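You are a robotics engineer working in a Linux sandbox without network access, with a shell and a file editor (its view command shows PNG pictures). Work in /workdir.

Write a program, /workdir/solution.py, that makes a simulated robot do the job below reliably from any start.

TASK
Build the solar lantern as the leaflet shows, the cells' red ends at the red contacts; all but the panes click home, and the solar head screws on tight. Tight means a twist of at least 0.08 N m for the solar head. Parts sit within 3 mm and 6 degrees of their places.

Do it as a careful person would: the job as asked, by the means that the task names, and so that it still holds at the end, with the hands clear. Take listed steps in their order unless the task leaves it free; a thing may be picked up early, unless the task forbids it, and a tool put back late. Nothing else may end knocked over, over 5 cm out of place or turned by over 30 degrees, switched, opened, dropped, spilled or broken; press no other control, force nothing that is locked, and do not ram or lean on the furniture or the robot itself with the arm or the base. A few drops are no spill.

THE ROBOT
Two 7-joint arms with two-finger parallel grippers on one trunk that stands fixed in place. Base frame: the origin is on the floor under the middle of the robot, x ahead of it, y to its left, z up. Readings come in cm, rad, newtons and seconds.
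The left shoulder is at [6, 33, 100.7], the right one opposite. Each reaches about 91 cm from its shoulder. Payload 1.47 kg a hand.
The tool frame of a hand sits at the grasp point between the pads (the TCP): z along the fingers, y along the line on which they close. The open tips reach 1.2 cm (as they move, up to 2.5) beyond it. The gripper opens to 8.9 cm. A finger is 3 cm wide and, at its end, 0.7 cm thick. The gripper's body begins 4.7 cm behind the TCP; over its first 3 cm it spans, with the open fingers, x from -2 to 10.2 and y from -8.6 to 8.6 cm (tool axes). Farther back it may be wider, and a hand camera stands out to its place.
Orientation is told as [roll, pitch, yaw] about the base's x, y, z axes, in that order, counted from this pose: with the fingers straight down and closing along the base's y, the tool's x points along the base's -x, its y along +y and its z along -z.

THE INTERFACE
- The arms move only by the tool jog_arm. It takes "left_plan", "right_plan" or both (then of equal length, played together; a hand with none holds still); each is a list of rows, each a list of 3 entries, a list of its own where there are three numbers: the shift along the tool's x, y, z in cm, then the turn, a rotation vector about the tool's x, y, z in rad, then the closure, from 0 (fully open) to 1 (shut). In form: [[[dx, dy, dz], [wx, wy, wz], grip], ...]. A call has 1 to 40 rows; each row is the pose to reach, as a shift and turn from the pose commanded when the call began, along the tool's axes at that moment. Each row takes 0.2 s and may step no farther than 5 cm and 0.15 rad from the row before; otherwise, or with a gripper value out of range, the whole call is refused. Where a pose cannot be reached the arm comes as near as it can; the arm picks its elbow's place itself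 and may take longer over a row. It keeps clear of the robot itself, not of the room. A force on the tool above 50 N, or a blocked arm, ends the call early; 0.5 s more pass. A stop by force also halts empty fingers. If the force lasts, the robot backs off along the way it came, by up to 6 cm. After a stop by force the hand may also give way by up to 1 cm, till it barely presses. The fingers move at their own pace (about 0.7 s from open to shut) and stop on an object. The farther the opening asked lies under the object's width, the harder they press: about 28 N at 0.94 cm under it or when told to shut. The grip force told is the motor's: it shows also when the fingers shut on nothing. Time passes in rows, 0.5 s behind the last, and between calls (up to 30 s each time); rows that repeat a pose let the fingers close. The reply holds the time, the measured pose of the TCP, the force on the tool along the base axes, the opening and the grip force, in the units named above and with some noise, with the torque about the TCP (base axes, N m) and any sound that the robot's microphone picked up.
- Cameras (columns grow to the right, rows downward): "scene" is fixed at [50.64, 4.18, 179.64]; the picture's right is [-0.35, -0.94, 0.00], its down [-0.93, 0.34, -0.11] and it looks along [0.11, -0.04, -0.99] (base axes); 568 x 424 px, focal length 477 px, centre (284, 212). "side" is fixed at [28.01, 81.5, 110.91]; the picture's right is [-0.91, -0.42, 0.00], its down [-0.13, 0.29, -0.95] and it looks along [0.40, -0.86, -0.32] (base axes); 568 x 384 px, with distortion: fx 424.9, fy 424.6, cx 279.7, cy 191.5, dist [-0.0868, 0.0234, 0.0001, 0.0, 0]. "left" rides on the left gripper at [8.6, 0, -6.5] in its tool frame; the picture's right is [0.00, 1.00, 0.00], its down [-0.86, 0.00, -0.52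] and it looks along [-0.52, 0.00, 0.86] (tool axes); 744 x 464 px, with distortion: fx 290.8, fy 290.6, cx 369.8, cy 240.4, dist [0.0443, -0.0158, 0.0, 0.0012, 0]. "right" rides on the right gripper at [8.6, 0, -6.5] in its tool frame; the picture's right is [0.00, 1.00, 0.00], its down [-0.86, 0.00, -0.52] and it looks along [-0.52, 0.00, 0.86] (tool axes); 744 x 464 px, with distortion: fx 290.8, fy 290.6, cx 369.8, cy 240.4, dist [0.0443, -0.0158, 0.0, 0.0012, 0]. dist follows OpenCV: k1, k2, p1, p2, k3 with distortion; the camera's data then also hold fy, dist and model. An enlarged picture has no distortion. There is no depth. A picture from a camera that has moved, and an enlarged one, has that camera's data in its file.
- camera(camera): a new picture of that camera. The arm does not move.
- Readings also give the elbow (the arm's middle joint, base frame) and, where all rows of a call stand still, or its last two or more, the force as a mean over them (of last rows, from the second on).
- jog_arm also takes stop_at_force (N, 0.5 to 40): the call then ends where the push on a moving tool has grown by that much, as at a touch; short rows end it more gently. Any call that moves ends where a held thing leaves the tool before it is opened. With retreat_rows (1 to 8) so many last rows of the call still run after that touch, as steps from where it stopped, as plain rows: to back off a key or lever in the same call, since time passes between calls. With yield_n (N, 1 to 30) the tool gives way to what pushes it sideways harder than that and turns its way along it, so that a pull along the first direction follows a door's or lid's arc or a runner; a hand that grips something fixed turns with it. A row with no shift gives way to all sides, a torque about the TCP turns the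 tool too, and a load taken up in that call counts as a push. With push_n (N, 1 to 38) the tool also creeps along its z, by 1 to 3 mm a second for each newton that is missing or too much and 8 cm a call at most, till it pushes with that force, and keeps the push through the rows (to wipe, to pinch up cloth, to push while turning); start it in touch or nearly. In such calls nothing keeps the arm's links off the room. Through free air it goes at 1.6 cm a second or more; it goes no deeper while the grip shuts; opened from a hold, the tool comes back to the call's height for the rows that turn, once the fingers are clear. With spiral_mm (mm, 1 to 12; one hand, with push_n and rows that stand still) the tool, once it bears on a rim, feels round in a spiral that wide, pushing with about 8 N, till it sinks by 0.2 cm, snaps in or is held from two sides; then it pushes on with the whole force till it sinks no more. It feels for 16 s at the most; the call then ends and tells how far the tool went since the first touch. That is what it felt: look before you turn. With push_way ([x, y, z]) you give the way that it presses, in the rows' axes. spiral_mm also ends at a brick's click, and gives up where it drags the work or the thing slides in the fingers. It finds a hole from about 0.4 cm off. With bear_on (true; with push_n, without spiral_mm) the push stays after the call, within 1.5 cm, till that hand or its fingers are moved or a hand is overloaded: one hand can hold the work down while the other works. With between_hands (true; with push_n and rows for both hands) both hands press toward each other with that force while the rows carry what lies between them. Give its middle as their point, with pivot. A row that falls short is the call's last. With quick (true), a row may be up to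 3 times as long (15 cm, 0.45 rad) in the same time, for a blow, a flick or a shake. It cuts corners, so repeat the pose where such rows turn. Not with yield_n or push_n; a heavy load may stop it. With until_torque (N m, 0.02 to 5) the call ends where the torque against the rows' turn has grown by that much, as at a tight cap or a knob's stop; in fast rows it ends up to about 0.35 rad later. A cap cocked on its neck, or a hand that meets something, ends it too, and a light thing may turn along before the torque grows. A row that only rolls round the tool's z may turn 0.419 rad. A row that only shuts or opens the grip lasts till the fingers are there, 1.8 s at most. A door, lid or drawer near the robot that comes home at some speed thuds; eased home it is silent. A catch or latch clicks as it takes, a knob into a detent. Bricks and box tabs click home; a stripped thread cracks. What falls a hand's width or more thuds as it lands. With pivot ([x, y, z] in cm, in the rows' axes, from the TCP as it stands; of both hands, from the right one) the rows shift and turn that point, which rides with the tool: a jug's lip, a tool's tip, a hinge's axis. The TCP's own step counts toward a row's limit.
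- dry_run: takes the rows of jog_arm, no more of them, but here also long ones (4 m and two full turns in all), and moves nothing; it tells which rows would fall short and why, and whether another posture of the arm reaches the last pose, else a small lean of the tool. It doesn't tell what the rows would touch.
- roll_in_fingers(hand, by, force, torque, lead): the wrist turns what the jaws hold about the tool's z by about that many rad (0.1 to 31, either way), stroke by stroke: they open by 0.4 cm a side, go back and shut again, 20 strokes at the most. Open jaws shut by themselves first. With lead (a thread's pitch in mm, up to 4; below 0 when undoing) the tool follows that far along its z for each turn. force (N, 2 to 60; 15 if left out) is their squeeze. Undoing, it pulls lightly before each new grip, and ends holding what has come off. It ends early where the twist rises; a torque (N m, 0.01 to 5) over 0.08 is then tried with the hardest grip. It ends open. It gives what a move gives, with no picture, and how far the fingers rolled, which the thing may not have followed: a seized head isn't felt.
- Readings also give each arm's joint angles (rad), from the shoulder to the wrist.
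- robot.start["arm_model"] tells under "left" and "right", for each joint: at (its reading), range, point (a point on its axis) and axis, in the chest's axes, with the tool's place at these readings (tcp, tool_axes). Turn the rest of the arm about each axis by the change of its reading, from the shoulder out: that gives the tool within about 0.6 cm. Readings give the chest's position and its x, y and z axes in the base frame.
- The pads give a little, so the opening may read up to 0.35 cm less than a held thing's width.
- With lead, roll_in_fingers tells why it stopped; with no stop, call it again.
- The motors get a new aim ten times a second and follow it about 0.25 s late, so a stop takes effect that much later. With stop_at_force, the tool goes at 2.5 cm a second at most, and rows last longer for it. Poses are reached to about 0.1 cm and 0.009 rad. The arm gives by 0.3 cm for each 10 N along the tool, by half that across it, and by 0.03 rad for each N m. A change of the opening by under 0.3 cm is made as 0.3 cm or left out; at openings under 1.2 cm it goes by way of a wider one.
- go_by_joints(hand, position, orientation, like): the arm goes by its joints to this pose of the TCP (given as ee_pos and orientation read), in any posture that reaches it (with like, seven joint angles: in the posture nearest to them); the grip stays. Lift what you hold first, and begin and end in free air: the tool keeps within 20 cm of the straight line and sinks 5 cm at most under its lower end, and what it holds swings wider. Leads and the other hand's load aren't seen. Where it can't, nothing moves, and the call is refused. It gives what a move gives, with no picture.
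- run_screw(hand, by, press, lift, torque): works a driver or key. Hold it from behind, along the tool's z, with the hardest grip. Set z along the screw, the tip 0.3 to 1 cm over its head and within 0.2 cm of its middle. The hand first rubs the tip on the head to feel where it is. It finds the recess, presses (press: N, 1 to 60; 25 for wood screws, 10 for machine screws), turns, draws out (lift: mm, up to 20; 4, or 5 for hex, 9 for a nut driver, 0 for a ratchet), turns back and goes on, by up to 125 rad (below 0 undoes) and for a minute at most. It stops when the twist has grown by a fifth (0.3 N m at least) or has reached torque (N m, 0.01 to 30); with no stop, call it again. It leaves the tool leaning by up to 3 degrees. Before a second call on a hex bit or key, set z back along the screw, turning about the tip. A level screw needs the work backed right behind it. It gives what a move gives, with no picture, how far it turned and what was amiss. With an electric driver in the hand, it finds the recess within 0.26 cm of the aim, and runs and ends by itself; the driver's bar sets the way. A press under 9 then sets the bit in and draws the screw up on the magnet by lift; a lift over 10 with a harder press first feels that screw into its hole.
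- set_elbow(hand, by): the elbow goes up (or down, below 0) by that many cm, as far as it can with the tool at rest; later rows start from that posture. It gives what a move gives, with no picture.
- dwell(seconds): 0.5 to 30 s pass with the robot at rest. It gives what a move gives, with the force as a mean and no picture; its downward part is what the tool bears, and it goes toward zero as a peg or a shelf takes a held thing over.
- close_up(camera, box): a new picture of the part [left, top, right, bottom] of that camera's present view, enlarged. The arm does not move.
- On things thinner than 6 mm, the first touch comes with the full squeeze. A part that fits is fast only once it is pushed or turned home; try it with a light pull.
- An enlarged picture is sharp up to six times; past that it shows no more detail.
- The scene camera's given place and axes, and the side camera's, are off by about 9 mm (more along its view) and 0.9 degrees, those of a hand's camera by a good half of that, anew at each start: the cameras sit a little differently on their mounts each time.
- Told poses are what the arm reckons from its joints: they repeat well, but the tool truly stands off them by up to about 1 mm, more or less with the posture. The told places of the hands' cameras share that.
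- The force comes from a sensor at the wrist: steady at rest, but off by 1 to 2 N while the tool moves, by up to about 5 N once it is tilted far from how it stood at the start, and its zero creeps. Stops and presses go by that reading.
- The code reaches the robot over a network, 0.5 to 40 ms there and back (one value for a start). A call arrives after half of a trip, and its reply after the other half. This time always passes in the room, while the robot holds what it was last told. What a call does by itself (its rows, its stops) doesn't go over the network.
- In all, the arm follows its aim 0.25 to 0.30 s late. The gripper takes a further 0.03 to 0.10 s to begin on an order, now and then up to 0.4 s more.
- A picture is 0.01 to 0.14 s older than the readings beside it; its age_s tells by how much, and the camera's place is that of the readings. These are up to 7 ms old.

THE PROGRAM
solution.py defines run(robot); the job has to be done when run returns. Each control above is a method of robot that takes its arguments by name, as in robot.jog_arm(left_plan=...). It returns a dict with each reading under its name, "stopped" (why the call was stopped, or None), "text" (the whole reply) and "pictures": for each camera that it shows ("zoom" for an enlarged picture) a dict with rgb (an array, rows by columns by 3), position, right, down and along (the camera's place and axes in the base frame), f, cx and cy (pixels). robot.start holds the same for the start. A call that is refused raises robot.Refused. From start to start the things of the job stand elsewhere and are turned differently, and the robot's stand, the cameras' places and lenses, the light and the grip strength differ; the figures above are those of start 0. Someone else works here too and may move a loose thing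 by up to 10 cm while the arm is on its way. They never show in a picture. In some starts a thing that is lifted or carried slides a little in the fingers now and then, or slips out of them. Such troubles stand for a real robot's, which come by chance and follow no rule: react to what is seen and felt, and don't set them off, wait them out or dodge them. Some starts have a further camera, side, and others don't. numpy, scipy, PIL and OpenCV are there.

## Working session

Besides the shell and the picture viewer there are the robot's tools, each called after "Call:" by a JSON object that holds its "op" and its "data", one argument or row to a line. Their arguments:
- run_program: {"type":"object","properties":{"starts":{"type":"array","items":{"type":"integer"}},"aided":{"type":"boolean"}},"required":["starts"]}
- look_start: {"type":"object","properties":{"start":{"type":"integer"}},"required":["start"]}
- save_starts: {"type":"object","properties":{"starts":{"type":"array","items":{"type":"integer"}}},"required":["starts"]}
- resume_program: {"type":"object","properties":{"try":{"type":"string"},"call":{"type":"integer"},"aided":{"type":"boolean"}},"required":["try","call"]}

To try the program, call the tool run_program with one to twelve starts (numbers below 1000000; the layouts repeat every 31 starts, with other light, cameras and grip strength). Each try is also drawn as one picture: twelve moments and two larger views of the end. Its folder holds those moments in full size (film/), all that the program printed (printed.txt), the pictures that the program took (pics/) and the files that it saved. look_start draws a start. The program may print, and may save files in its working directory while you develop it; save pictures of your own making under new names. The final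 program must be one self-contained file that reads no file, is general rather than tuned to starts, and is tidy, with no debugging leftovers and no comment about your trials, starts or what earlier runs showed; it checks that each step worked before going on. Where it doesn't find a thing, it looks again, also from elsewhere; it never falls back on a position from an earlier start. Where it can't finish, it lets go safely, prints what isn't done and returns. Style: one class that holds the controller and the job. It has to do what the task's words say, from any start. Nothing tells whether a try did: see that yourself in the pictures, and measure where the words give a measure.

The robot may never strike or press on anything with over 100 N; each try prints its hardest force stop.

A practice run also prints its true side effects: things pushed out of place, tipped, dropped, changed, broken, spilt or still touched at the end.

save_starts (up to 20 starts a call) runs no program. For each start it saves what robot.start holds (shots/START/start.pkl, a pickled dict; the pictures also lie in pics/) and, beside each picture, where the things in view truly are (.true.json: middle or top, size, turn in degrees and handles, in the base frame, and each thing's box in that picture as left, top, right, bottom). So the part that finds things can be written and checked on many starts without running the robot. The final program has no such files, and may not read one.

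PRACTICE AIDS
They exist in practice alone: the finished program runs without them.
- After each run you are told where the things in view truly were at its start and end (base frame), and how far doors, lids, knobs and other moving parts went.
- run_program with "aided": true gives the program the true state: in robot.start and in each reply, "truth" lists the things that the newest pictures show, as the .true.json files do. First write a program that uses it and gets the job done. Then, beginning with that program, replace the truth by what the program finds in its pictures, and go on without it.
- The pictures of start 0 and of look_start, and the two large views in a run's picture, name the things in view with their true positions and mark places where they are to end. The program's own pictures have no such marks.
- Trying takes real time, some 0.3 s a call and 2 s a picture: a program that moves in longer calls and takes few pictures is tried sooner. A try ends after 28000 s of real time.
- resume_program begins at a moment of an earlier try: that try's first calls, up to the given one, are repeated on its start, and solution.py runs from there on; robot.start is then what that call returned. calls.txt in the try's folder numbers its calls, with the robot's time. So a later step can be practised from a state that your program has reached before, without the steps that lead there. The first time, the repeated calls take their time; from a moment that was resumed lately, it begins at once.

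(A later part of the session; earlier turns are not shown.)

```bash
cd /workdir; cat src/b_search.py
```

```text
# ------------------------------------------------------------------ finding things by their colours

COLOURS = ('dark', 'white', 'warm', 'red', 'green', 'blue')


def ramp(values, low, high):
    return np.clip((values - low) / (high - low), 0, 1)


def sample(view, layers, points):
    """The layers' values at points in the base frame, and whether the picture shows these points."""
    columns, rows = np.moveaxis(np.rint(project(view, points)[0]).astype(int), -1, 0)
    height, width = view.open.shape
    shown = (columns >= 0) & (columns < width) & (rows >= 0) & (rows < height)
    columns, rows = columns * shown, rows * shown
    return layers[rows, columns], shown & view.open[rows, columns]


def colour_layers(view, table):
    """How much each pixel has of each of the COLOURS, measured against the grey of the table round it."""
    red, green, blue = np.moveaxis(np.log(view.image + 4), 2, 0)
    tints = np.dstack([(red + green + blue) / 3, red - blue, green - (red + blue) / 2])
    values, shown = sample(view, tints, np.mgrid[45:75, -45:50, 0:1].reshape(3, -1).T + (0, 0, table))
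    level, warm, green = np.moveaxis(tints - np.median(values[shown] if shown.sum() > 100 else tints.reshape(-1, 3), axis=0), 2, 0)
    grey = 1 - ramp(np.abs(warm) + np.abs(green), 0.2, 0.4)
    plain = np.where((np.abs(level) < 0.35) & (grey > 0.9), level, 0)[::8, ::8]
    level = level - cv2.resize(ndimage.median_filter(plain, 21), level.shape[::-1])
    return np.dstack([ramp(-level, 0.2, 0.55) * grey, ramp(level, -0.05, 0.35) * grey, ramp(warm, 0.2, 0.5), ramp(warm / 2 - green, 0.25, 0.6),
                      ramp(green - np.abs(warm) / 2, 0.1, 0.4), ramp(-warm, 0.08, 0.28)]).astype(np.float32)


def masked(view, things, margin):
    """The view without what lies within margin pixels of the things: pairs of a convex solid's corners and its pose."""
    mask = np.ones(view.image.shape[:2], np.uint8)
    for corners, pose in things:
        pixels, depth = project(view, carry(pose, corners))
        if depth.min() > 0.5 or margin:
            cv2.fillConvexPoly(mask, cv2.convexHull(pixels.round().astype(np.int32)), 0)
    return SimpleNamespace(**{**vars(view), 'open': view.open & (ndimage.minimum_filter(mask, 2 * margin + 1) > 0)})


def make_view(picture, hand, told, mount_error, opening, table):
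    """A picture with its camera's pose, its colours, and what the fingers hide of it."""
    tool, fingers = told @ inverse(MOUNT), finger_solids(opening, 0.08)
    image = cv2.GaussianBlur(picture['rgb'].astype(np.float32), (0, 0), 0.7)
    view = SimpleNamespace(hand=hand, told=told, pose=told @ mount_error, focal=picture['f'], centre=np.array([picture['cx'], picture['cy']]),
                           image=image, open=np.ones(image.shape[:2], bool), blockers=[([planes_of(solid) for solid in fingers], tool)])
    view = masked(view, [(solid, tool) for solid in fingers], 4)
    view.colours = colour_layers(view, table)
    return view


def resting(kind, rest):
    """The pose of a thing that lies so on z = 0, its middle over the origin."""
    corners = carry(rest, kind.model.corners)
    low, high = corners.min(0), corners.max(0)
    return shift(*-(low + high)[:2] / 2, -low[2]) @ rest


def probes(kind, lie):
    """Points on a thing that lies so, with the weights of the colours expected there.

    They come in fours: one for each of its two colours, and two beside it, where its main colour should have ended.
    """
    corners = carry(lie, kind.model.corners)
    pitch, floor = max(np.ptp(corners, axis=0).max() / 45, 0.15), corners[:, 2].min()
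    low, high = corners.min(0) - (3, 3, 0), corners.max(0) + (3, 3, 0)
    grid = np.stack(np.meshgrid(*(np.arange(a + pitch / 2, b, pitch) for a, b in zip(low, high)), indexing='ij'), -1)
    full = inside(kind.model.solids, carry(inverse(lie), grid.reshape(-1, 3)), pitch / 4).reshape(grid.shape[:3])
    covered = full.any(2)
    distance, nearest = ndimage.distance_transform_edt(~covered, return_indices=True)
    height = np.where(full, grid[..., 2] - floor, 0).max(2)[tuple(nearest)]
    top = np.dstack([grid[:, :, 0, :2], floor + np.where(covered, height, height / 2)])
    beyond = distance - np.clip(0.4 * height / pitch, 2.5, 1.6 / pitch + 1)
    names = np.where(covered, kind.colour, np.where((beyond > 0) & (beyond < 2), 'other', 'any')).astype(object)
    for colour, planes in kind.marks:
        names[covered & inside([planes], carry(inverse(lie), top.reshape(-1, 3))).reshape(covered.shape)] = colour
    colours = sorted(set(names.ravel()) - {'any', 'other'})
    four = colours + [kind.colour] * (2 - len(colours)) + ['other'] * 2
    random = np.random.default_rng(0)
    points = np.stack([random.choice(top[names == name], 24) for name in four], 1).reshape(-1, 3)
    weights = [np.equal(COLOURS, kind.colour if name == 'other' else name) for name in four]
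    return points, np.tile(weights, (24, 1)).astype(np.float32)


def likeness(views, points, weights):
    """For each point: how much it has of the colours, weighted, as a mean over the pictures that show it."""
    total, count = 0.0, 0
    for view in views:
        values, shown = sample(view, view.colours, points)
        total, count = total + (values * weights).sum(-1) * shown, count + shown
    return total / np.maximum(count, 1)


def resemblance(views, trials, points, weights):
    """How like a thing the pictures are at each trial (x, y, yaw) of its probes: 1 at best."""
    scores = []
    for batch in np.array_split(trials, 1 + len(trials) * len(points) // 50000):
        flat = (batch[:, :1] + 1j * batch[:, 1:2]) + np.exp(1j * batch[:, 2:]) * (points[:, 0] + 1j * points[:, 1])
        values = likeness(views, np.dstack([flat.real, flat.imag, np.broadcast_to(points[:, 2], flat.shape)]), weights)
        fours = values.reshape(len(batch), len(points) // 4, 4).mean(1)
        scores.append(np.sort(fours[:, :2]) @ (0.7, 0.3) - fours[:, 2:].mean(1))
    return np.concatenate(scores)


def likely_poses(views, kind, lie, region, taken, count=4):
    """The poses in a region (two corners), outside the boxes taken, at which the colours are most like the thing's; with their scores."""
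    points, weights = probes(kind, lie)
    width, length = np.sort(np.ptp(carry(lie, kind.model.corners), axis=0)[:2])
    pitch = float(np.clip(width / 7, 0.5, 1.0))
    period = 2 * PI / (kind.turns or 12) if abs(lie[2, 2]) > 0.9 else 2 * PI
    spots = np.mgrid[region[0][0]:region[1][0]:pitch, region[0][1]:region[1][1]:pitch].reshape(2, -1).T
    spots = spots[distance_from(taken, spots) > 0]
    yaws = np.arange(0, period, min(2 * pitch / length, 0.3))
    trials = np.c_[np.repeat(spots, len(yaws), axis=0), np.tile(yaws, len(spots))]
    for many in (4, 12, 32, 96):
        scores = resemblance(views, trials, points[:many], weights[:many])
        best = np.argsort(-scores)[:max(len(trials) // 6, 2000)]
        trials, scores = trials[best], scores[best]
    found = []
    while len(trials) and len(found) < count and scores[0] > max(0.15, found[0][0] / 2 if found else 0):
        found.append((float(scores[0]), shift(*trials[0, :2]) @ turn(z=trials[0, 2]) @ lie))
        apart = np.linalg.norm(trials[:, :2] - trials[0, :2], axis=1) > max(width / 2, 2.0)
        trials, scores = trials[apart], scores[apart]
    return found


def over_table(view, beyond, table):
    """The view without what is seen against the boxes beyond the table's edges."""
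    height, width = view.open.shape
    spots = on_level(view, np.mgrid[:width:4, :height:4].T.reshape(-1, 2), table)[:, :2]
    mask = (distance_from(beyond, spots) > 0).reshape(math.ceil(height / 4), -1)
    return SimpleNamespace(**{**vars(view), 'open': view.open & mask.repeat(4, 0).repeat(4, 1)[:height, :width]})


def colour_grid(views, colour, others, points):
    """How well the pictures agree that the points have a colour which none of the other things explains; -1 within these."""
    alike = [(piece, other.pose) for other in others if other.kind.colour == colour for piece in other.kind.model.pieces]
    total, count = 0.0, 0
    for view in views:
        values, shown = sample(masked(view, alike, 1), view.colours[..., COLOURS.index(colour)], points)
        total, count = total + values * shown, count + shown
    grid = (total / np.maximum(count, 2.3)) ** 2
    for other in others:
        near = (np.abs(carry(inverse(other.pose @ other.kind.box), points[grid > 0.1])) < 1).all(1)
        cells = tuple(np.argwhere(grid > 0.1)[near].T)
        grid[cells] = np.where(inside(other.kind.model.solids, carry(inverse(other.pose), points[cells])), -1, grid[cells])
    return grid


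def body_probes(kind, model, random):
    """Points in a model with their colours, and points round it."""
    low, high = model.corners.min(0) - 1.3, model.corners.max(0) + 1.3
    points, hull = random.uniform(low, high, (60000, 3)), [planes_of(model.corners)]
    around = points[inside(hull, points, 1.3) & ~inside(hull, points, 0.7)]
    within = points[inside(model.solids, points, -0.1)]
    reach = np.linalg.norm(within - (low + high) / 2, axis=1) ** 2
    within = random.choice(within, 96, p=reach / reach.sum())
    colours = np.full(len(within), kind.colour, object)
    for colour, planes in kind.marks:
        colours[inside([planes], within)] = kind.colour if colour == 'other' else colour
    return within, colours, random.choice(around, 96)


def tumbled_poses(views, kind, model, others, middle, upright):
    """The poses, upright on the table or any at all, round a point on it in which a model best fills the space that has its colours."""
    random, pitch, shape = np.random.default_rng(0), 0.4, (110, 110, 56)
    corner = middle - pitch * np.array([55, 55, 2])
    cells = corner + pitch * np.moveaxis(np.indices(shape, np.float32), 0, -1)
    within, colours, around = body_probes(kind, model, random)
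    names, layer = np.unique([*colours, kind.colour], return_inverse=True)
    sharp = np.array([colour_grid(views, name, others, cells) for name in names])
    sharp[..., :2] = -1
    soft = ndimage.gaussian_filter(np.where(sharp < 0, sharp, ndimage.maximum_filter(sharp, (1, 3, 3, 3))), (0, 1, 1, 1))
    centre = within.mean(0)

    def score(grids, rotations, places, many):
        points = np.r_[within[:many], around[:many // 2]] - centre
        index = np.clip(np.rint((points @ rotations.transpose(0, 2, 1) + places[:, None] - corner) / pitch).astype(int), 0, np.array(shape) - 1)
        values = grids[(np.r_[layer[:many], [layer[-1]] * (many // 2)], *np.moveaxis(index, 2, 0))]
        return values[:, :many].mean(1) - 0.5 * np.maximum(values[:, many:], 0).mean(1)

    free = np.array([not upright, not upright, True])
    turns = Rotation.from_rotvec(random.uniform(-PI, PI, (60000, 1)) * (0, 0, 1)) if upright else Rotation.random(60000, random_state=0)
    rotations, weights = turns.as_matrix(), np.maximum(sharp[layer[-1]], 0).ravel() ** 3
    places = random.choice(cells.reshape(-1, 3), 60000, p=weights / weights.sum()) - turns.apply(random.choice(within, 60000) - centre)
    places[:, 2] = middle[2] + centre[2] if upright else places[:, 2]
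    scores = score(soft, rotations, places, 24)
    for grids, keep, many, size in ((soft, 1200, 32, 1.0), (soft, 500, 48, 0.6), (sharp, 250, 96, 0.3), (sharp, 120, 96, 0.15)):
        best = np.argsort(-scores)[:keep]
        rotations, places = rotations[best], places[best]
        scores = score(grids, rotations, places, many)
        for _ in range(50):
            twist = random.normal(0, size / np.linalg.norm(within - centre, axis=1).mean(), (keep, 3)) * free
            trial = Rotation.from_rotvec(twist).as_matrix() @ rotations, places + random.normal(0, size / 2, (keep, 3)) * (1, 1, not upright)
            trial_scores = score(grids, *trial, many)
            better = trial_scores > scores
            rotations[better], places[better], scores[better] = trial[0][better], trial[1][better], trial_scores[better]
    found = []
    for k in np.argsort(-scores):
        pose = shift(*places[k] - rotations[k] @ centre)
        pose[:3, :3] = rotations[k]
        outline = spatial.KDTree(carry(pose, model.edges[:, :3]))
        if len(found) < 8 and all(outline.query(carry(other, model.edges[::7, :3]))[0].mean() > 0.25 for _, other in found):
            found.append((scores[k], pose))
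    return found


def straight_edge(views, frame, reach, length):
    """The frame moved along its x, by reach at most, and turned a little, onto an edge that is darker on its -x side."""
    offsets, slopes, along = np.meshgrid(np.arange(0, reach, 0.3), np.linspace(-0.1, 0.1, 11), np.linspace(-length, length, 30) / 2,
                                         indexing='ij')
    total, count = 0.0, 0
    for view in views:
        logs = np.log(view.image.mean(2) + 4)
        (outer, first), (inner, second) = (
            sample(view, logs, carry(frame, np.stack([offsets + slopes * along + side, along, 0 * along], -1))) for side in (-0.5, 0.5))
        total, count = total + (inner - outer) * (first & second), count + (first & second)
    contrast = np.clip(total / np.maximum(count, 1), -0.1, 0.3).mean(2)
    best = np.unravel_index(ndimage.gaussian_filter(contrast, 1).argmax(), contrast.shape)
    return frame @ shift(offsets[best][0]) @ turn(z=-slopes[best][0])


def leaflet_foot(views, table):
    """The middle of the leaflet's lower edge, x pointing away from the robot: blank paper with two dark pictures rises behind it."""
    blank = np.array([-19.5, -17.5, -15.5, -5, -3, 3, 4.5, 16, 18, 19.5])
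    marks = ([(1.2, y, 2.1, 'white', 1) for y in blank] + [(2.5, y, 4.3, 'white', 1) for y in blank] +
             [(x, y, 0, 'white', -1) for x in (-1, -2.5) for y in blank] +
             [(x, side * y, x * 1.73, 'dark', 1) for x in (1.4, 2.6) for y in (8.8, 11.8) for side in (1, -1)])
    poses = [shift(x, y, table) @ turn(z=yaw) for x in np.arange(60, 106) for y in range(-26, 27, 2) for yaw in np.arange(-0.4, 0.41, 0.05)]
    points = np.array([(*mark[:3], 1) for mark in marks]) @ np.array(poses).transpose(0, 2, 1)
    weights = np.array([np.equal(COLOURS, colour) * sign for *_, colour, sign in marks])
    return poses[likeness(views, points[..., :3], weights).sum(1).argmax()]


def room_boxes(views, table):
    """Boxes round the wall that runs along the table's right edge and round the leaflet, which leans back."""
    edge = straight_edge([view for view in views if view.hand == 'right'], shift(65, -68, table) @ turn(z=PI / 2), 28, 35)
    return [edge @ cuboid((-20, -0.3), (-80, 80), (-70, 90)),
            leaflet_foot(views, table) @ shift(-1.5) @ turn(y=PI / 6) @ cuboid((0, 6), (-22.5, 22.5), (0, 32))]


def toward_contacts(view, pose):
    """The base's pose, turned by quarters till its x points to the red contacts."""
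    contacts = [(x, side * y, 2.8) for x in (2.7, 3.0, 3.3) for y in (1.1, 1.4, 1.8, 2.1) for side in (1, -1)]
    weights = np.tile(np.equal(COLOURS, 'red'), (len(contacts), 1))
    return max((pose @ turn(z=k * PI / 2) for k in range(4)), key=lambda turned: likeness([view], carry(turned, contacts), weights).sum())
```

```bash
cd /workdir; cat src/c_control.py
```

```text
class Mishap(Exception):
    """A step did not go as planned."""


@dataclasses.dataclass(eq=False)
class Thing:
    """Something on the table or in a hand."""
    kind: SimpleNamespace
    pose: np.ndarray
    home: 'Thing' = None  # the fixture that it came in
    stowed: bool = False  # whether it is in that fixture
    seat: np.ndarray = None  # its pose in the base, once it is built in
    grip: np.ndarray = None  # its pose in the tool, while it is held
    aim: np.ndarray = None  # the seat that it was last taken to
    hold: SimpleNamespace = None  # the pinch by which it is held


class LanternBuilder:
    """The controller of the two arms, and the job."""

    def __init__(self, robot):
        self.robot = robot
        self.reply = robot.start
        self.closure = dict.fromkeys(HANDS, 0.0)
        self.mount_error = dict.fromkeys(HANDS, np.eye(4))
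        self.reading_error = dict.fromkeys(HANDS, np.zeros(6))
        self.pad_offsets = {hand: [0.0] for hand in HANDS}
        self.heard = ''
        self.table = 74.0
        self.front = None
        self.room = []
        self.unknown = [cuboid((25, 110), (-70, 70), (0, self.table + 15))]
        self.things = []
        self.base = None
        self.load = None
        self.lost = None
        self.active = None

    # -------------------------------------------------------------- readings

    def call(self, control, **arguments):
        try:
            self.reply = {**self.reply, **getattr(self.robot, control)(**arguments)}
        except self.robot.Refused as refusal:
            raise Mishap(str(refusal)) from refusal
        self.heard += ''.join(line for line in self.reply['text'].splitlines() if line.startswith('heard'))
        return self.reply

    def reading(self, hand, name):
        return np.array(self.reply[f'{hand}_{name}'], float)

    def told_tool(self, hand):
        pose = shift(*self.reading(hand, 'ee_pos'))
        pose[:3, :3] = Rotation.from_euler('xyz', self.reading(hand, 'orientation')).as_matrix()
        return pose @ DOWN

    def tool(self, hand):
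        """The tool's pose, in agreement with where its camera was told to be in the last picture."""
        told, error = self.told_tool(hand), self.reading_error[hand]
        pose = turn(*error[3:]) @ told
        pose[:3, 3] = told[:3, 3] + error[:3]
        return pose

    def opening(self, hand):
        return round(float(self.reading(hand, 'grip_width')), 2)

    def holds(self, hand):
        return self.load is not None and hand == self.active

    # -------------------------------------------------------------- kinematics

    def shoulder(self, hand):
        return np.add(self.robot.start['chest position'], self.robot.start['arm_model'][hand]['point'][0])

    def arm(self, hand, angles):
        """The tool's pose and the joints' points and axes at these joint angles."""
        model = self.robot.start['arm_model'][hand]
        rotation, origin = np.eye(3), np.array(self.robot.start['chest position'], float)
        points, axes = np.array(model['point']), unit(np.array(model['axis']))
        for k, change in enumerate(angles - np.array(model['at'])):
            joint = cv2.Rodrigues(axes[k] * change)[0]
            moved = rotation @ (points[k] - joint @ points[k])
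            points[k], axes[k] = rotation @ points[k] + origin, rotation @ axes[k]
            rotation, origin = rotation @ joint, origin + moved
        pose = shift(*(rotation @ model['tcp'] + origin))
        pose[:3, :3] = rotation @ np.array(model['tool_axes']).T
        return pose, points, axes

    def posture(self, hand, pose):
        """Joint angles for the pose with the elbow straight up, or None where the arm would be near a limit."""
        wrist = carry(pose, [0, 0, -24.7]) - self.shoulder(hand)
        if np.linalg.norm(wrist) > 73:
            return None
        angles = np.array([math.atan2(wrist[1], wrist[0]) * self.robot.start['arm_model'][hand]['axis'][0][2], 0.3, 0, 1.7, 0, 1.0, 0])
        at, _, axes = self.arm(hand, angles)
        angles[6] = heading(inverse(at) @ pose) * (axes[6] @ at[:3, 2])
        free = [0, 1, 3, 4, 5, 6]
        for _ in range(20):
            at, points, axes = self.arm(hand, angles)
            error = np.r_[(pose[:3, 3] - at[:3, 3]) / 30, cv2.Rodrigues(pose[:3, :3] @ at[:3, :3].T)[0].ravel()]
            if np.abs(error).max() < 5e-4:
                angles[6] = wrap(angles[6])
                roomy = 0.62 < angles[3] < 2.9 and 0.2 < angles[5] < 2.7 and abs(angles[4]) < 2.4 and abs(angles[6]) < 2.9
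                return angles if roomy else None
            jacobian = np.vstack([np.cross(axes, at[:3, 3] - points).T / 30, axes.T])[:, free]
            change = jacobian.T @ np.linalg.solve(jacobian @ jacobian.T + 1e-3 * np.eye(6), error)
            angles[free] += change * min(1.0, 0.5 / np.abs(change).max())
        return None

    def body(self, hand, angles, opening):
        """The tool's pose, and boxes round the hand, the forearm and the elbow."""
        pose, points, axes = self.arm(hand, angles)
        forearm, elbow = limb(points[5], points[3], axes[5], 11), limb(points[3], points[2], axes[3], 12.5)
        return pose, np.concatenate([pose @ hand_boxes(opening), [forearm, elbow]])

    def obstacles(self, hand, without=(), parked=True):
        """Boxes round the room, the things on the table and the other arm, be it parked or where it is."""
        other = OTHER[hand]
        angles = self.posture(other, PARK[other]) if parked else self.reading(other, 'joint angles')
        return np.array([*self.room, *self.unknown, *self.body(other, angles, WIDEST)[1], *self.boxes(without)])

    def boxes(self, without=()):
        return [thing.pose @ thing.kind.box for thing in self.others(without)]

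    # -------------------------------------------------------------- motion

    def jog(self, hand, steps, **options):
        """Plays steps (shift and rotation vector in the tool's axes) as rows; gives the reason of a stop, if any."""
        rows = [[list(map(float, six[:3])), list(map(float, six[3:])), self.closure[hand]] for six in steps]
        return self.call('jog_arm', **{f'{hand}_plan': rows}, **options)['stopped']

    def glide(self, hand, goal, pace=3.0, **options):
        """Goes straight to the goal, by pace cm a row at most; gives the reason of a stop, if any."""
        change = six_of(inverse(self.tool(hand)) @ goal)
        count = min(math.ceil(max(np.linalg.norm(change[:3]) / pace, np.linalg.norm(change[3:]) / 0.1, 1e-6)), 39)
        return self.jog(hand, [change * share / count for share in np.r_[np.arange(count) + 0.5, count]], **options)

    def move(self, hand, goal, pace=3.0, **options):
        stopped = self.glide(hand, goal, pace, **options)
        if stopped:
            raise Mishap(stopped)

    def rise(self, hand, height):
        self.move(hand, shift(z=height) @ self.tool(hand), 1.5)

    def swing(self, hand, pose, angles, splits=2):
        """Goes to the pose by the joints, in two halves if it is refused in one go."""
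        try:
            stopped = self.call('go_by_joints', hand=hand, position=pose[:3, 3].tolist(), like=angles.tolist(),
                                orientation=Rotation.from_matrix((pose @ DOWN)[:3, :3]).as_euler('xyz').tolist())['stopped']
        except Mishap:
            if not splits:
                raise
            self.note('split swing', self.reading(hand, 'joint angles'), angles)
            halfway = (self.reading(hand, 'joint angles') + angles) / 2
            self.swing(hand, self.arm(hand, halfway)[0], halfway, splits - 1)
            return self.swing(hand, pose, angles, splits - 1)
        if stopped:
            raise Mishap(stopped)

    def fingers(self, hand, opening):
        self.closure[hand] = float(np.clip(1 - opening / WIDEST, 0, 1))
        self.jog(hand, [np.zeros(6)] * 2)

    def route(self, hand, goal):
        """The lowest clear way to the goal: the poses after rising and before sinking, and the posture for the second."""
        opening, load = self.opening(hand), self.load if self.holds(hand) else None
        carried = np.array([load.grip @ load.kind.box] if load else np.zeros((0, 4, 4)))
        obstacles = self.obstacles(hand, [load], parked=False)
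        ends = [(self.tool(hand), self.reading(hand, 'joint angles')), (goal, self.posture(hand, goal))]

        def gap(angles):
            pose, boxes = self.body(hand, angles, opening)
            return clearance(np.concatenate([boxes, pose @ carried]), obstacles)

        def clear(first, last, margin):
            count = math.ceil(np.abs(last - first) @ (35, 35, 20, 20, 10, 12, 5) + 1e-6)
            near = gap(first) - 0.25, gap(last) - 0.25
            return all(gap(first + (last - first) * k / count) > min(margin, near[0] + 0.2 * k, near[1] + 0.2 * (count - k))
                       for k in range(1, count))

        @functools.cache
        def station(end, margin, height, pull):
            """The pose and posture over an end, drawn toward the shoulder by pull for each cm of lift; None if they are blocked."""
            pose, below = ends[end]
            lift = max(0.0, self.table + height - bounds(pose @ np.concatenate([hand_boxes(opening), carried]))[0][:, 2].min())
            pose = shift(*unit((self.shoulder(hand) - pose[:3, 3])[:2]) * pull * lift, lift) @ pose
            angles = self.posture(hand, pose) if lift else below
            least = margin / 3 if end else min(margin / 3, gap(below) - 0.01 + (gap(below) < 0))
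            return (pose, angles) if angles is not None and gap(angles) > least and clear(below, angles, 0) else None

        pulls = sorted(itertools.product((0, 0.4, 0.8, -0.4), repeat=2), key=lambda pair: np.abs(pair).sum())
        for margin, height, pair in itertools.product((1.5, 0.5), np.arange(7.5, 48, 2.5), pulls) if ends[1][1] is not None else ():
            up, over = (station(end, margin, height, pull) for end, pull in enumerate(pair))
            if up and over and clear(up[1], over[1], margin):
                return up[0], *over
        raise Mishap('there is no clear way for the arm')

    def convey(self, hand, goal):
        """Takes the hand to the goal over whatever is in the way."""
        up, over, angles = self.route(hand, goal)
        if np.linalg.norm((up - self.tool(hand))[:3, 3]) > 0.1:
            self.move(hand, up)
        self.swing(hand, over, angles)
        if np.linalg.norm((over - goal)[:3, 3]) > 0.1:
            self.move(hand, goal, stop_at_force=8)

    def park(self, hand):
        if np.abs(self.tool(hand) - PARK[hand]).max() > 0.5:
            self.convey(hand, PARK[hand])

    def travel(self, hand, goal):
        """Parks the other hand, then takes this one to the goal."""
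        self.park(OTHER[hand])
        if self.load is None:
            self.active = hand
        self.convey(hand, goal)

    # -------------------------------------------------------------- pictures

    def look(self, hand, points=None, margin=1.0):
        """A picture of the hand's camera, enlarged to the points with a margin in cm."""
        lens = self.robot.start['pictures'][hand]
        size = np.array(lens['rgb'].shape[1::-1], float)
        low, high = np.zeros(2), size
        if points is not None:
            local = carry(inverse(self.tool(hand) @ MOUNT @ self.mount_error[hand]), points)
            depth = np.maximum(local[:, 2:], 2.0)
            slopes = np.clip(np.vstack([(local[:, :2] - margin) / depth, (local[:, :2] + margin) / depth]), -1.3, 1.3)
            square = (slopes ** 2).sum(1, keepdims=True)
            pixels = slopes * (1 + lens['dist'][0] * square + lens['dist'][1] * square ** 2) * lens['f'] + (lens['cx'], lens['cy'])
            low, high = np.clip(pixels.min(0), 0, size), np.clip(pixels.max(0), 0, size)
            span = size * np.clip(((high - low) / size).max(), 1 / 6, 1)
            low = np.clip((low + high - span) / 2, 0, size - span)
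            high = low + span
        picture = self.call('close_up', camera=hand, box=[round(v) for v in (*low, *high)])['pictures']['zoom']
        told = shift(*picture['position'])
        told[:3, :3] = Rotation.from_matrix(np.c_[picture['right'], picture['down'], picture['along']]).as_matrix()
        tool, read = told @ inverse(MOUNT), self.told_tool(hand)
        self.reading_error[hand] = np.r_[tool[:3, 3] - read[:3, 3], six_of(tool @ inverse(read))[3:]]
        opening = self.load.hold.width + 0.2 if self.holds(hand) else self.opening(hand)
        return make_view(picture, hand, told, self.mount_error[hand], opening, self.table)

    def viewpoint(self, hand, point, distance, ways, parked=True):
        """A pose from which the hand's camera points at the point from that far: the first of the ways (bearing,
        outward tilt and yaw of the tool) that is within reach and clear, or None."""
        obstacles = self.obstacles(hand, [self.load] if parked else [], parked)
        for bearing, tilt, yaw in ways:
            pose = turn(z=bearing) @ turn(y=-tilt) @ turn(z=yaw) @ DOWN
            pose[:3, 3] = point - carry(pose @ MOUNT, unit(np.array([0, -0.15, 1])) * distance)
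            angles = self.posture(hand, pose)
            if angles is not None and clearance(self.body(hand, angles, WIDEST)[1], obstacles) > (1.5 if parked else 2.9):
                return pose
        return None

    def bearing(self, hand, point):
        return math.atan2(*(point - self.shoulder(hand))[1::-1])

    def gaze(self, hand, point, distance, yaws):
        """Points the hand's camera at the point, with the tool as upright as the arm allows; tells whether it could."""
        pose = self.viewpoint(hand, point, distance, itertools.product([self.bearing(hand, point)], np.arange(0, 1.0, 0.15), yaws))
        if pose is not None:
            self.travel(hand, pose)
        return pose is not None

    def side_views(self, pane):
        """The picture, if it can be had, that the free hand takes of the lantern and of the face of a pane in or over it.

        The camera's pose is corrected so that the picture agrees with where the lantern is known to be.
        """
        hand, point = OTHER[self.active], pane.pose[:3, 3]
        bearings = [self.bearing(hand, point) + swing for swing in (0, 0.3, -0.3, 0.6, -0.6, 0.9, -0.9)]
        ways = [(bearing, tilt, 0) for bearing in bearings for tilt in (0.6, 0.45, 0.75) if abs(math.sin(bearing - heading(pane.pose))) > 0.55]
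        if np.abs(self.tool(hand) - PARK[hand]).max() < 0.5:
            pose = self.viewpoint(hand, point, 36, ways, parked=False)
            if pose is None:
                return []
            self.convey(hand, pose)
        view = self.look(hand, self.outline(pane, self.base), 1.5)
        view.blockers.append(([planes_of(solid) for solid in finger_solids(self.opening(self.active), 0.15)], self.tool(self.active)))
        seen = self.fit(view, self.base, [0.4, 0.4, 0.4, 0.004, 0.004, 0.004])
        if seen is None:
            return []
        view.pose = self.base.pose @ inverse(seen) @ view.pose
        return [view]
```

```bash
cd /workdir; cat src/d_see.py
```

```text
    # -------------------------------------------------------------- knowing where things are

    def add(self, kind, pose=UPRIGHT, home=None):
        self.things.append(Thing(kind, pose, home, home is not None))
        return self.things[-1]

    def lantern(self):
        return [thing for thing in self.things if thing.seat is not None]

    def carried_by(self, thing):
        """The thing and all that is built into it or stands in it."""
        if thing is self.base:
            return self.lantern()
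        return [other for other in self.things if other is thing or other.stowed and other.home is thing]

    def update(self, thing, pose):
        change = pose @ inverse(thing.pose)
        for member in self.carried_by(thing):
            member.pose = change @ member.pose

    def others(self, without):
        return [thing for thing in self.things if thing not in without]

    def blockers(self, around, without=()):
        """The solids of the things near a pose, which may hide it."""
        return [(thing.kind.model.solids, thing.pose) for thing in self.others(without) if np.linalg.norm((thing.pose - around)[:2, 3]) < 22]

    def model_of(self, members):
        """One wire model of several things, in the frame of the first."""
        return assembled([(member.kind.model, inverse(members[0].pose) @ member.pose) for member in members])

    def find(self, views, thing, region, floor=0.0):
        """Where in the region, that high over the table, the pictures may show a thing: scores and poses, the best first."""
        kind, members = thing.kind, self.carried_by(thing)
        model, obstacles = self.model_of(members), self.others(members + [thing.home] * (kind is CELL))
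        bare = [masked(view, [(other.kind.model.corners, other.pose) for other in obstacles], 0) for view in views]
        found = []
        for rest in kind.rests:
            lie = shift(z=self.table + floor) @ resting(kind, rest)
            reach = np.maximum(np.ptp(carry(lie, kind.model.corners), axis=0)[:2] / 8, 1.0)
            for colours, pose in likely_poses(bare, kind, lie, region, self.room + [other.pose @ other.kind.box for other in obstacles]):
                frame = pose @ inverse(lie) @ shift(z=self.table)
                pose, support = refit(views, model, pose, frame, [*reach, 0.01, 0.001, 0.001, 0.2], self.blockers(pose, members))
                self.note('    cand', kind.name, pose[:3, 3], support, colours)
                found.append((support + colours, pose))
        return sorted(found, key=lambda each: -each[0])

    def wide_view(self, hand):
        """A picture of all that the hand's camera sees, with the fingers out of the way if they are empty."""
        if self.closure[hand] > 0 and not self.holds(hand):
            self.fingers(hand, WIDEST)
        return self.look(hand)

    def peer(self, point, yaws):
        """A picture of the table round a point, by the nearer hand that is free; as a list, empty if none can be had."""
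        for hand in sorted(HANDS, key=lambda hand: abs(point[1] - self.shoulder(hand)[1])):
            with contextlib.suppress(Mishap):
                if not self.holds(hand) and self.gaze(hand, np.r_[point[:2], self.table], 36, yaws):
                    return [self.wide_view(hand)]
        return []

    def locate(self, views, thing, region, floor=0.0):
        """Puts a thing where the pictures show it, after a closer look if they leave a doubt; tells whether it was found."""
        found = self.find(views, thing, region, floor) if views else []
        sure = found[:1] if found and found[0][0] > 0.3 + max([0.8] + [score for score, _ in found[1:]]) else []
        for score, pose in found[:3]:
            if not sure and score > 0.6:
                point = (pose @ thing.kind.box)[:2, 3]
                close = self.peer(point, (PI, 2.2, -2.2))
                sure = [each for each in self.find(close, thing, (point - 5, point + 5), floor) if each[0] > 1.0] if close else []
        if sure:
            pose, turns = sure[0][1], thing.kind.turns if sure[0][1][2, 2] > 0.9 else 0
            alike = [pose @ turn(z=2 * PI * k / turns) for k in range(turns)] or [pose]
            self.update(thing, min(alike, key=lambda each: np.abs(each - thing.pose)[:3, :3].sum()))
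        return bool(sure)

    def overview(self, offset):
        """Pictures of the table, two by each hand."""
        views = []
        for hand, side in zip(HANDS, (1, -1)):
            for x, tilt in ((48, 0.3), (66, 0.6)):
                with contextlib.suppress(Mishap):
                    self.travel(hand, shift(x - abs(offset) / 2, side * (21 - offset), self.table + 33) @ turn(y=-tilt) @ turn(z=PI) @ DOWN)
                    views.append(self.wide_view(hand))
        return views

    def search(self, views, kind, floor=0.0):
        """Finds a new thing, with what stands in it, in the pictures of the table, taking more of them from elsewhere if need be."""
        thing = self.add(kind)
        for slot in kind.slots:
            self.add(kind.holds, slot, thing)
        for offset in (None, 12, -6):
            if offset is not None:
                views += self.overview(offset)
            if any(self.locate(some, thing, WORKSPACE, floor) for some in ([[view] for view in views[:-5:-1]] if kind is BASE else [views[-4:]])):
                return thing
        raise Mishap(f'the {kind.name} is not to be seen')

    def survey(self):
        """Finds the base, calibrates the cameras on it, then finds the room's edges and all other things."""
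        self.things = []
        views = self.overview(0)
        self.room = room_boxes(views, self.table)
        self.base = self.search(views, BASE)
        self.base.seat = np.eye(4)
        self.calibrate()
        for view in views:
            view.pose = view.told @ self.mount_error[view.hand]
        self.room = room_boxes(views, self.table)
        self.front = straight_edge(views, shift(22, 5, self.table), 38, 70)
        for kind in (ROOF, RACK, HOLDER):
            self.search(views, kind)
        cells = [self.search(views, CELL, 0.5) for _ in range(2)]
        middle = np.mean([cell.pose[:3, 3] for cell in cells], axis=0)
        rest = self.add(REST, shift(*middle[:2], self.table) @ turn(z=heading(cells[0].pose, 2)))
        for cell in cells:
            cell.home = rest
        for kind in (COVER, HEAD, CANDLE):
            self.search(views, kind)
        self.unknown = []

    def calibrate(self):
        """Looks at the base from several sides, and works out how the cameras sit and how high the table is."""
        sights = []
        for hand in HANDS[::-1]:
            for yaw in (-0.7, -2.0, 2.0, 0.7):
                if self.gaze(hand, self.base.pose[:3, 3] + (0, 0, 2), 38, [yaw]):
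                    view = self.look(hand, [self.base.pose[:3, 3] + (0, 0, 2)], 10)
                    pose, support = refit([view], BASE.model, self.base.pose, self.base.pose, [1.8, 1.8, 1.2, 0.03, 0.03, 0.08])
                    if not sights:
                        pose = toward_contacts(view, pose)
                        self.base.pose = self.base.pose @ turn(z=heading(inverse(self.base.pose) @ pose))
                        pose, support = refit([view], BASE.model, pose, pose, [0.5, 0.5, 0.5, 0.03, 0.03, 0.03])
                    if support > 0.5:
                        sights.append((hand, view.told, inverse(view.pose) @ pose))
        if min(sum(sight[0] == hand for sight in sights) for hand in HANDS) < 2:
            raise Mishap('the base is not seen well enough to calibrate the cameras')
        guess = shift(*self.base.pose[:2, 3], self.table) @ turn(z=heading(self.base.pose))

        def misfit(values):
            errors, base = dict(zip(HANDS, values[:12].reshape(2, 6))), guess @ step(values[12:])
            return np.concatenate([six_of(inverse(base) @ told @ step(errors[hand]) @ seen) / (0.04, 0.04, 0.05, 0.005, 0.005, 0.003)
                                   for hand, told, seen in sights] +
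                                  [error / (0.5, 0.5, 0.5, 0.01, 0.01, 0.01) for error in errors.values()] +
                                  [values[14:17] / (0.15, 0.002, 0.002)])

        values = optimize.least_squares(misfit, optimize.least_squares(misfit, np.zeros(18)).x, loss='soft_l1').x
        self.mount_error = dict(zip(HANDS, map(step, values[:12].reshape(2, 6))))
        self.base.pose = guess @ step(values[12:] * (1, 1, 1, 0, 0, 1))
        self.table = self.base.pose[2, 3]

    def fit(self, view, thing, spread, least=0.45):
        """The pose of a thing, with what is built into it, near where it should be; None if it is not there."""
        members = self.lantern() if thing is self.base else [thing]
        centre = (thing.pose @ thing.kind.box)[:3, 3]
        frame = thing.pose if abs(thing.pose[2, 2]) > 0.9 else shift(*centre) @ turn(z=heading(thing.pose, 2))
        pose, support = refit([view], self.model_of(members), thing.pose, frame, spread, self.blockers(thing.pose, members))
        return pose if support > least else None

    def confirm(self, view, thing, spread):
        """Updates a thing's pose from a picture; it counts as lost if it is not there."""
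        pose = self.fit(view, thing, spread)
        if pose is None:
            self.lost = thing
            raise Mishap(f'the {thing.kind.name} is not where it was')
        self.update(thing, pose)

    def look_at_load(self, *others):
        hand, load = self.active, self.load
        self.update(load, self.tool(hand) @ load.grip)
        return self.look(hand, self.outline(load, *others), 1.2)

    def pinches(self, width):
        """Tells whether the opening fits a part of that width."""
        return -min(0.45, width / 2) < self.opening(self.active) - width < 0.25

    def check_grip(self):
        """A part that is no longer between the pads is lost, somewhere under the hand."""
        load = self.load
        if not self.pinches(load.hold.width):
            self.update(load, self.tool(self.active) @ load.grip)
            self.update(load, shift(z=self.table - self.outline(load)[:, 2].min()) @ load.pose)
            self.load, self.lost = None, load
            raise Mishap(f'the {load.kind.name} has left the hand')

    def confirm_load(self, views):
        """Fits the part in the hand, which may have slid between the pads or left them.

        Across the pads a pane shows too little of itself; there it lies where the hand's other parts were seen to lie.
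        """
        self.check_grip()
        load, tool = self.load, self.tool(self.active)
        frame, blockers = tool @ shift(z=tip_depth(load.hold.width) - 0.7), self.blockers(tool, self.carried_by(load))
        across = np.array([1, 0.001, 1, 0.001, 1, 0.001] if load.hold is BY_FACES else [1] * 6)
        pose, support = refit(views, load.kind.model, tool @ load.grip, frame, across * [0.1, 0.08, 0.06, 0.01, 0.005, 0.02], blockers)
        if load.hold is not BY_FACES or len(views) > 1:
            slid, borne_out = refit(views, load.kind.model, tool @ load.grip, frame, across * [1.2, 0.08, 1.2, 0.015, 0.2, 0.03], blockers)
            pose = slid if borne_out > support + 0.06 else pose
        self.update(load, pose)
        load.grip = inverse(tool) @ pose
        if load.kind in (CELL, COVER, POST):
            self.pad_offsets[self.active].append(load.grip[1, 3])

    def lodged(self, view, thing):
        """Looks for a thing in the free slots of its fixture, on the seat that it was bound for and where it was last
        known to be; tells whether it is in one of these places."""
        slots = [thing.home.pose @ slot for slot in thing.home.kind.slots] if thing.home else []
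        filled = [other.pose[:3, 3] for other in self.others([thing])]
        places = [(pose, [0.15, 0.15, 0.1, 0.04, 0.04, 0.03], True) for pose in slots if np.linalg.norm(filled - pose[:3, 3], axis=1).min() > 1]
        if thing.aim is not None:
            places.append((shift(z=thing.kind.snap) @ self.base.pose @ thing.aim, [0.6, 0.6, 0.6, 0.15, 0.15, 0.15], False))
        if not slots:
            places.append((thing.pose, [2, 2, 0.1, 0.005, 0.005, 0.3], False))
        last = thing.pose
        for pose, spread, stowed in places:
            self.update(thing, pose)
            seen = self.fit(view, thing, spread, 0.6)
            if seen is not None:
                self.update(thing, seen)
                thing.stowed = stowed
                return True
        self.update(thing, last)
        return False

    def seek(self, thing, attempt):
        """Finds a thing that is not where it should be: near there first, from several sides, then all over the table."""
        point, floor = thing.pose[:2, 3], 0.25 * (thing.kind is CELL)
        thing.stowed = False
        for yaws in np.roll([(PI, 2.2, -2.2), (1.2, 2.0, 0.6), (-1.2, -2.0, -0.6)], -attempt, axis=0):
            views = self.peer(point, yaws)
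            if views and thing.kind in (POST, PANE) and self.fit(views[0], thing.home, NUDGED) is None:
                self.locate(views, thing.home, (point - 25, point + 25))
            if views and (self.lodged(views[0], thing) or self.locate(views, thing, (point - 20, point + 20), floor)):
                return
        if not any(self.locate(self.overview(offset), thing, WORKSPACE, floor) for offset in (0, 12)):
            raise Mishap(f'the {thing.kind.name} is not to be seen')

    def review(self):
        """Looks over the table, and finds again whatever has left its place."""
        views = self.overview(0)
        for thing in self.others([self.load, *self.lantern()[1:]]):
            members = self.carried_by(thing)
            support = fine_fit(views, self.model_of(members), thing.pose, thing.pose, [0.1] * 3 + [0.01] * 3, self.blockers(thing.pose, members))[1]
            self.note('  review', thing.kind.name, support)
            if support < 0.4 and not thing.stowed and thing.kind is not REST:
                self.locate(views, thing, WORKSPACE, 0.25 * (thing.kind is CELL))
```

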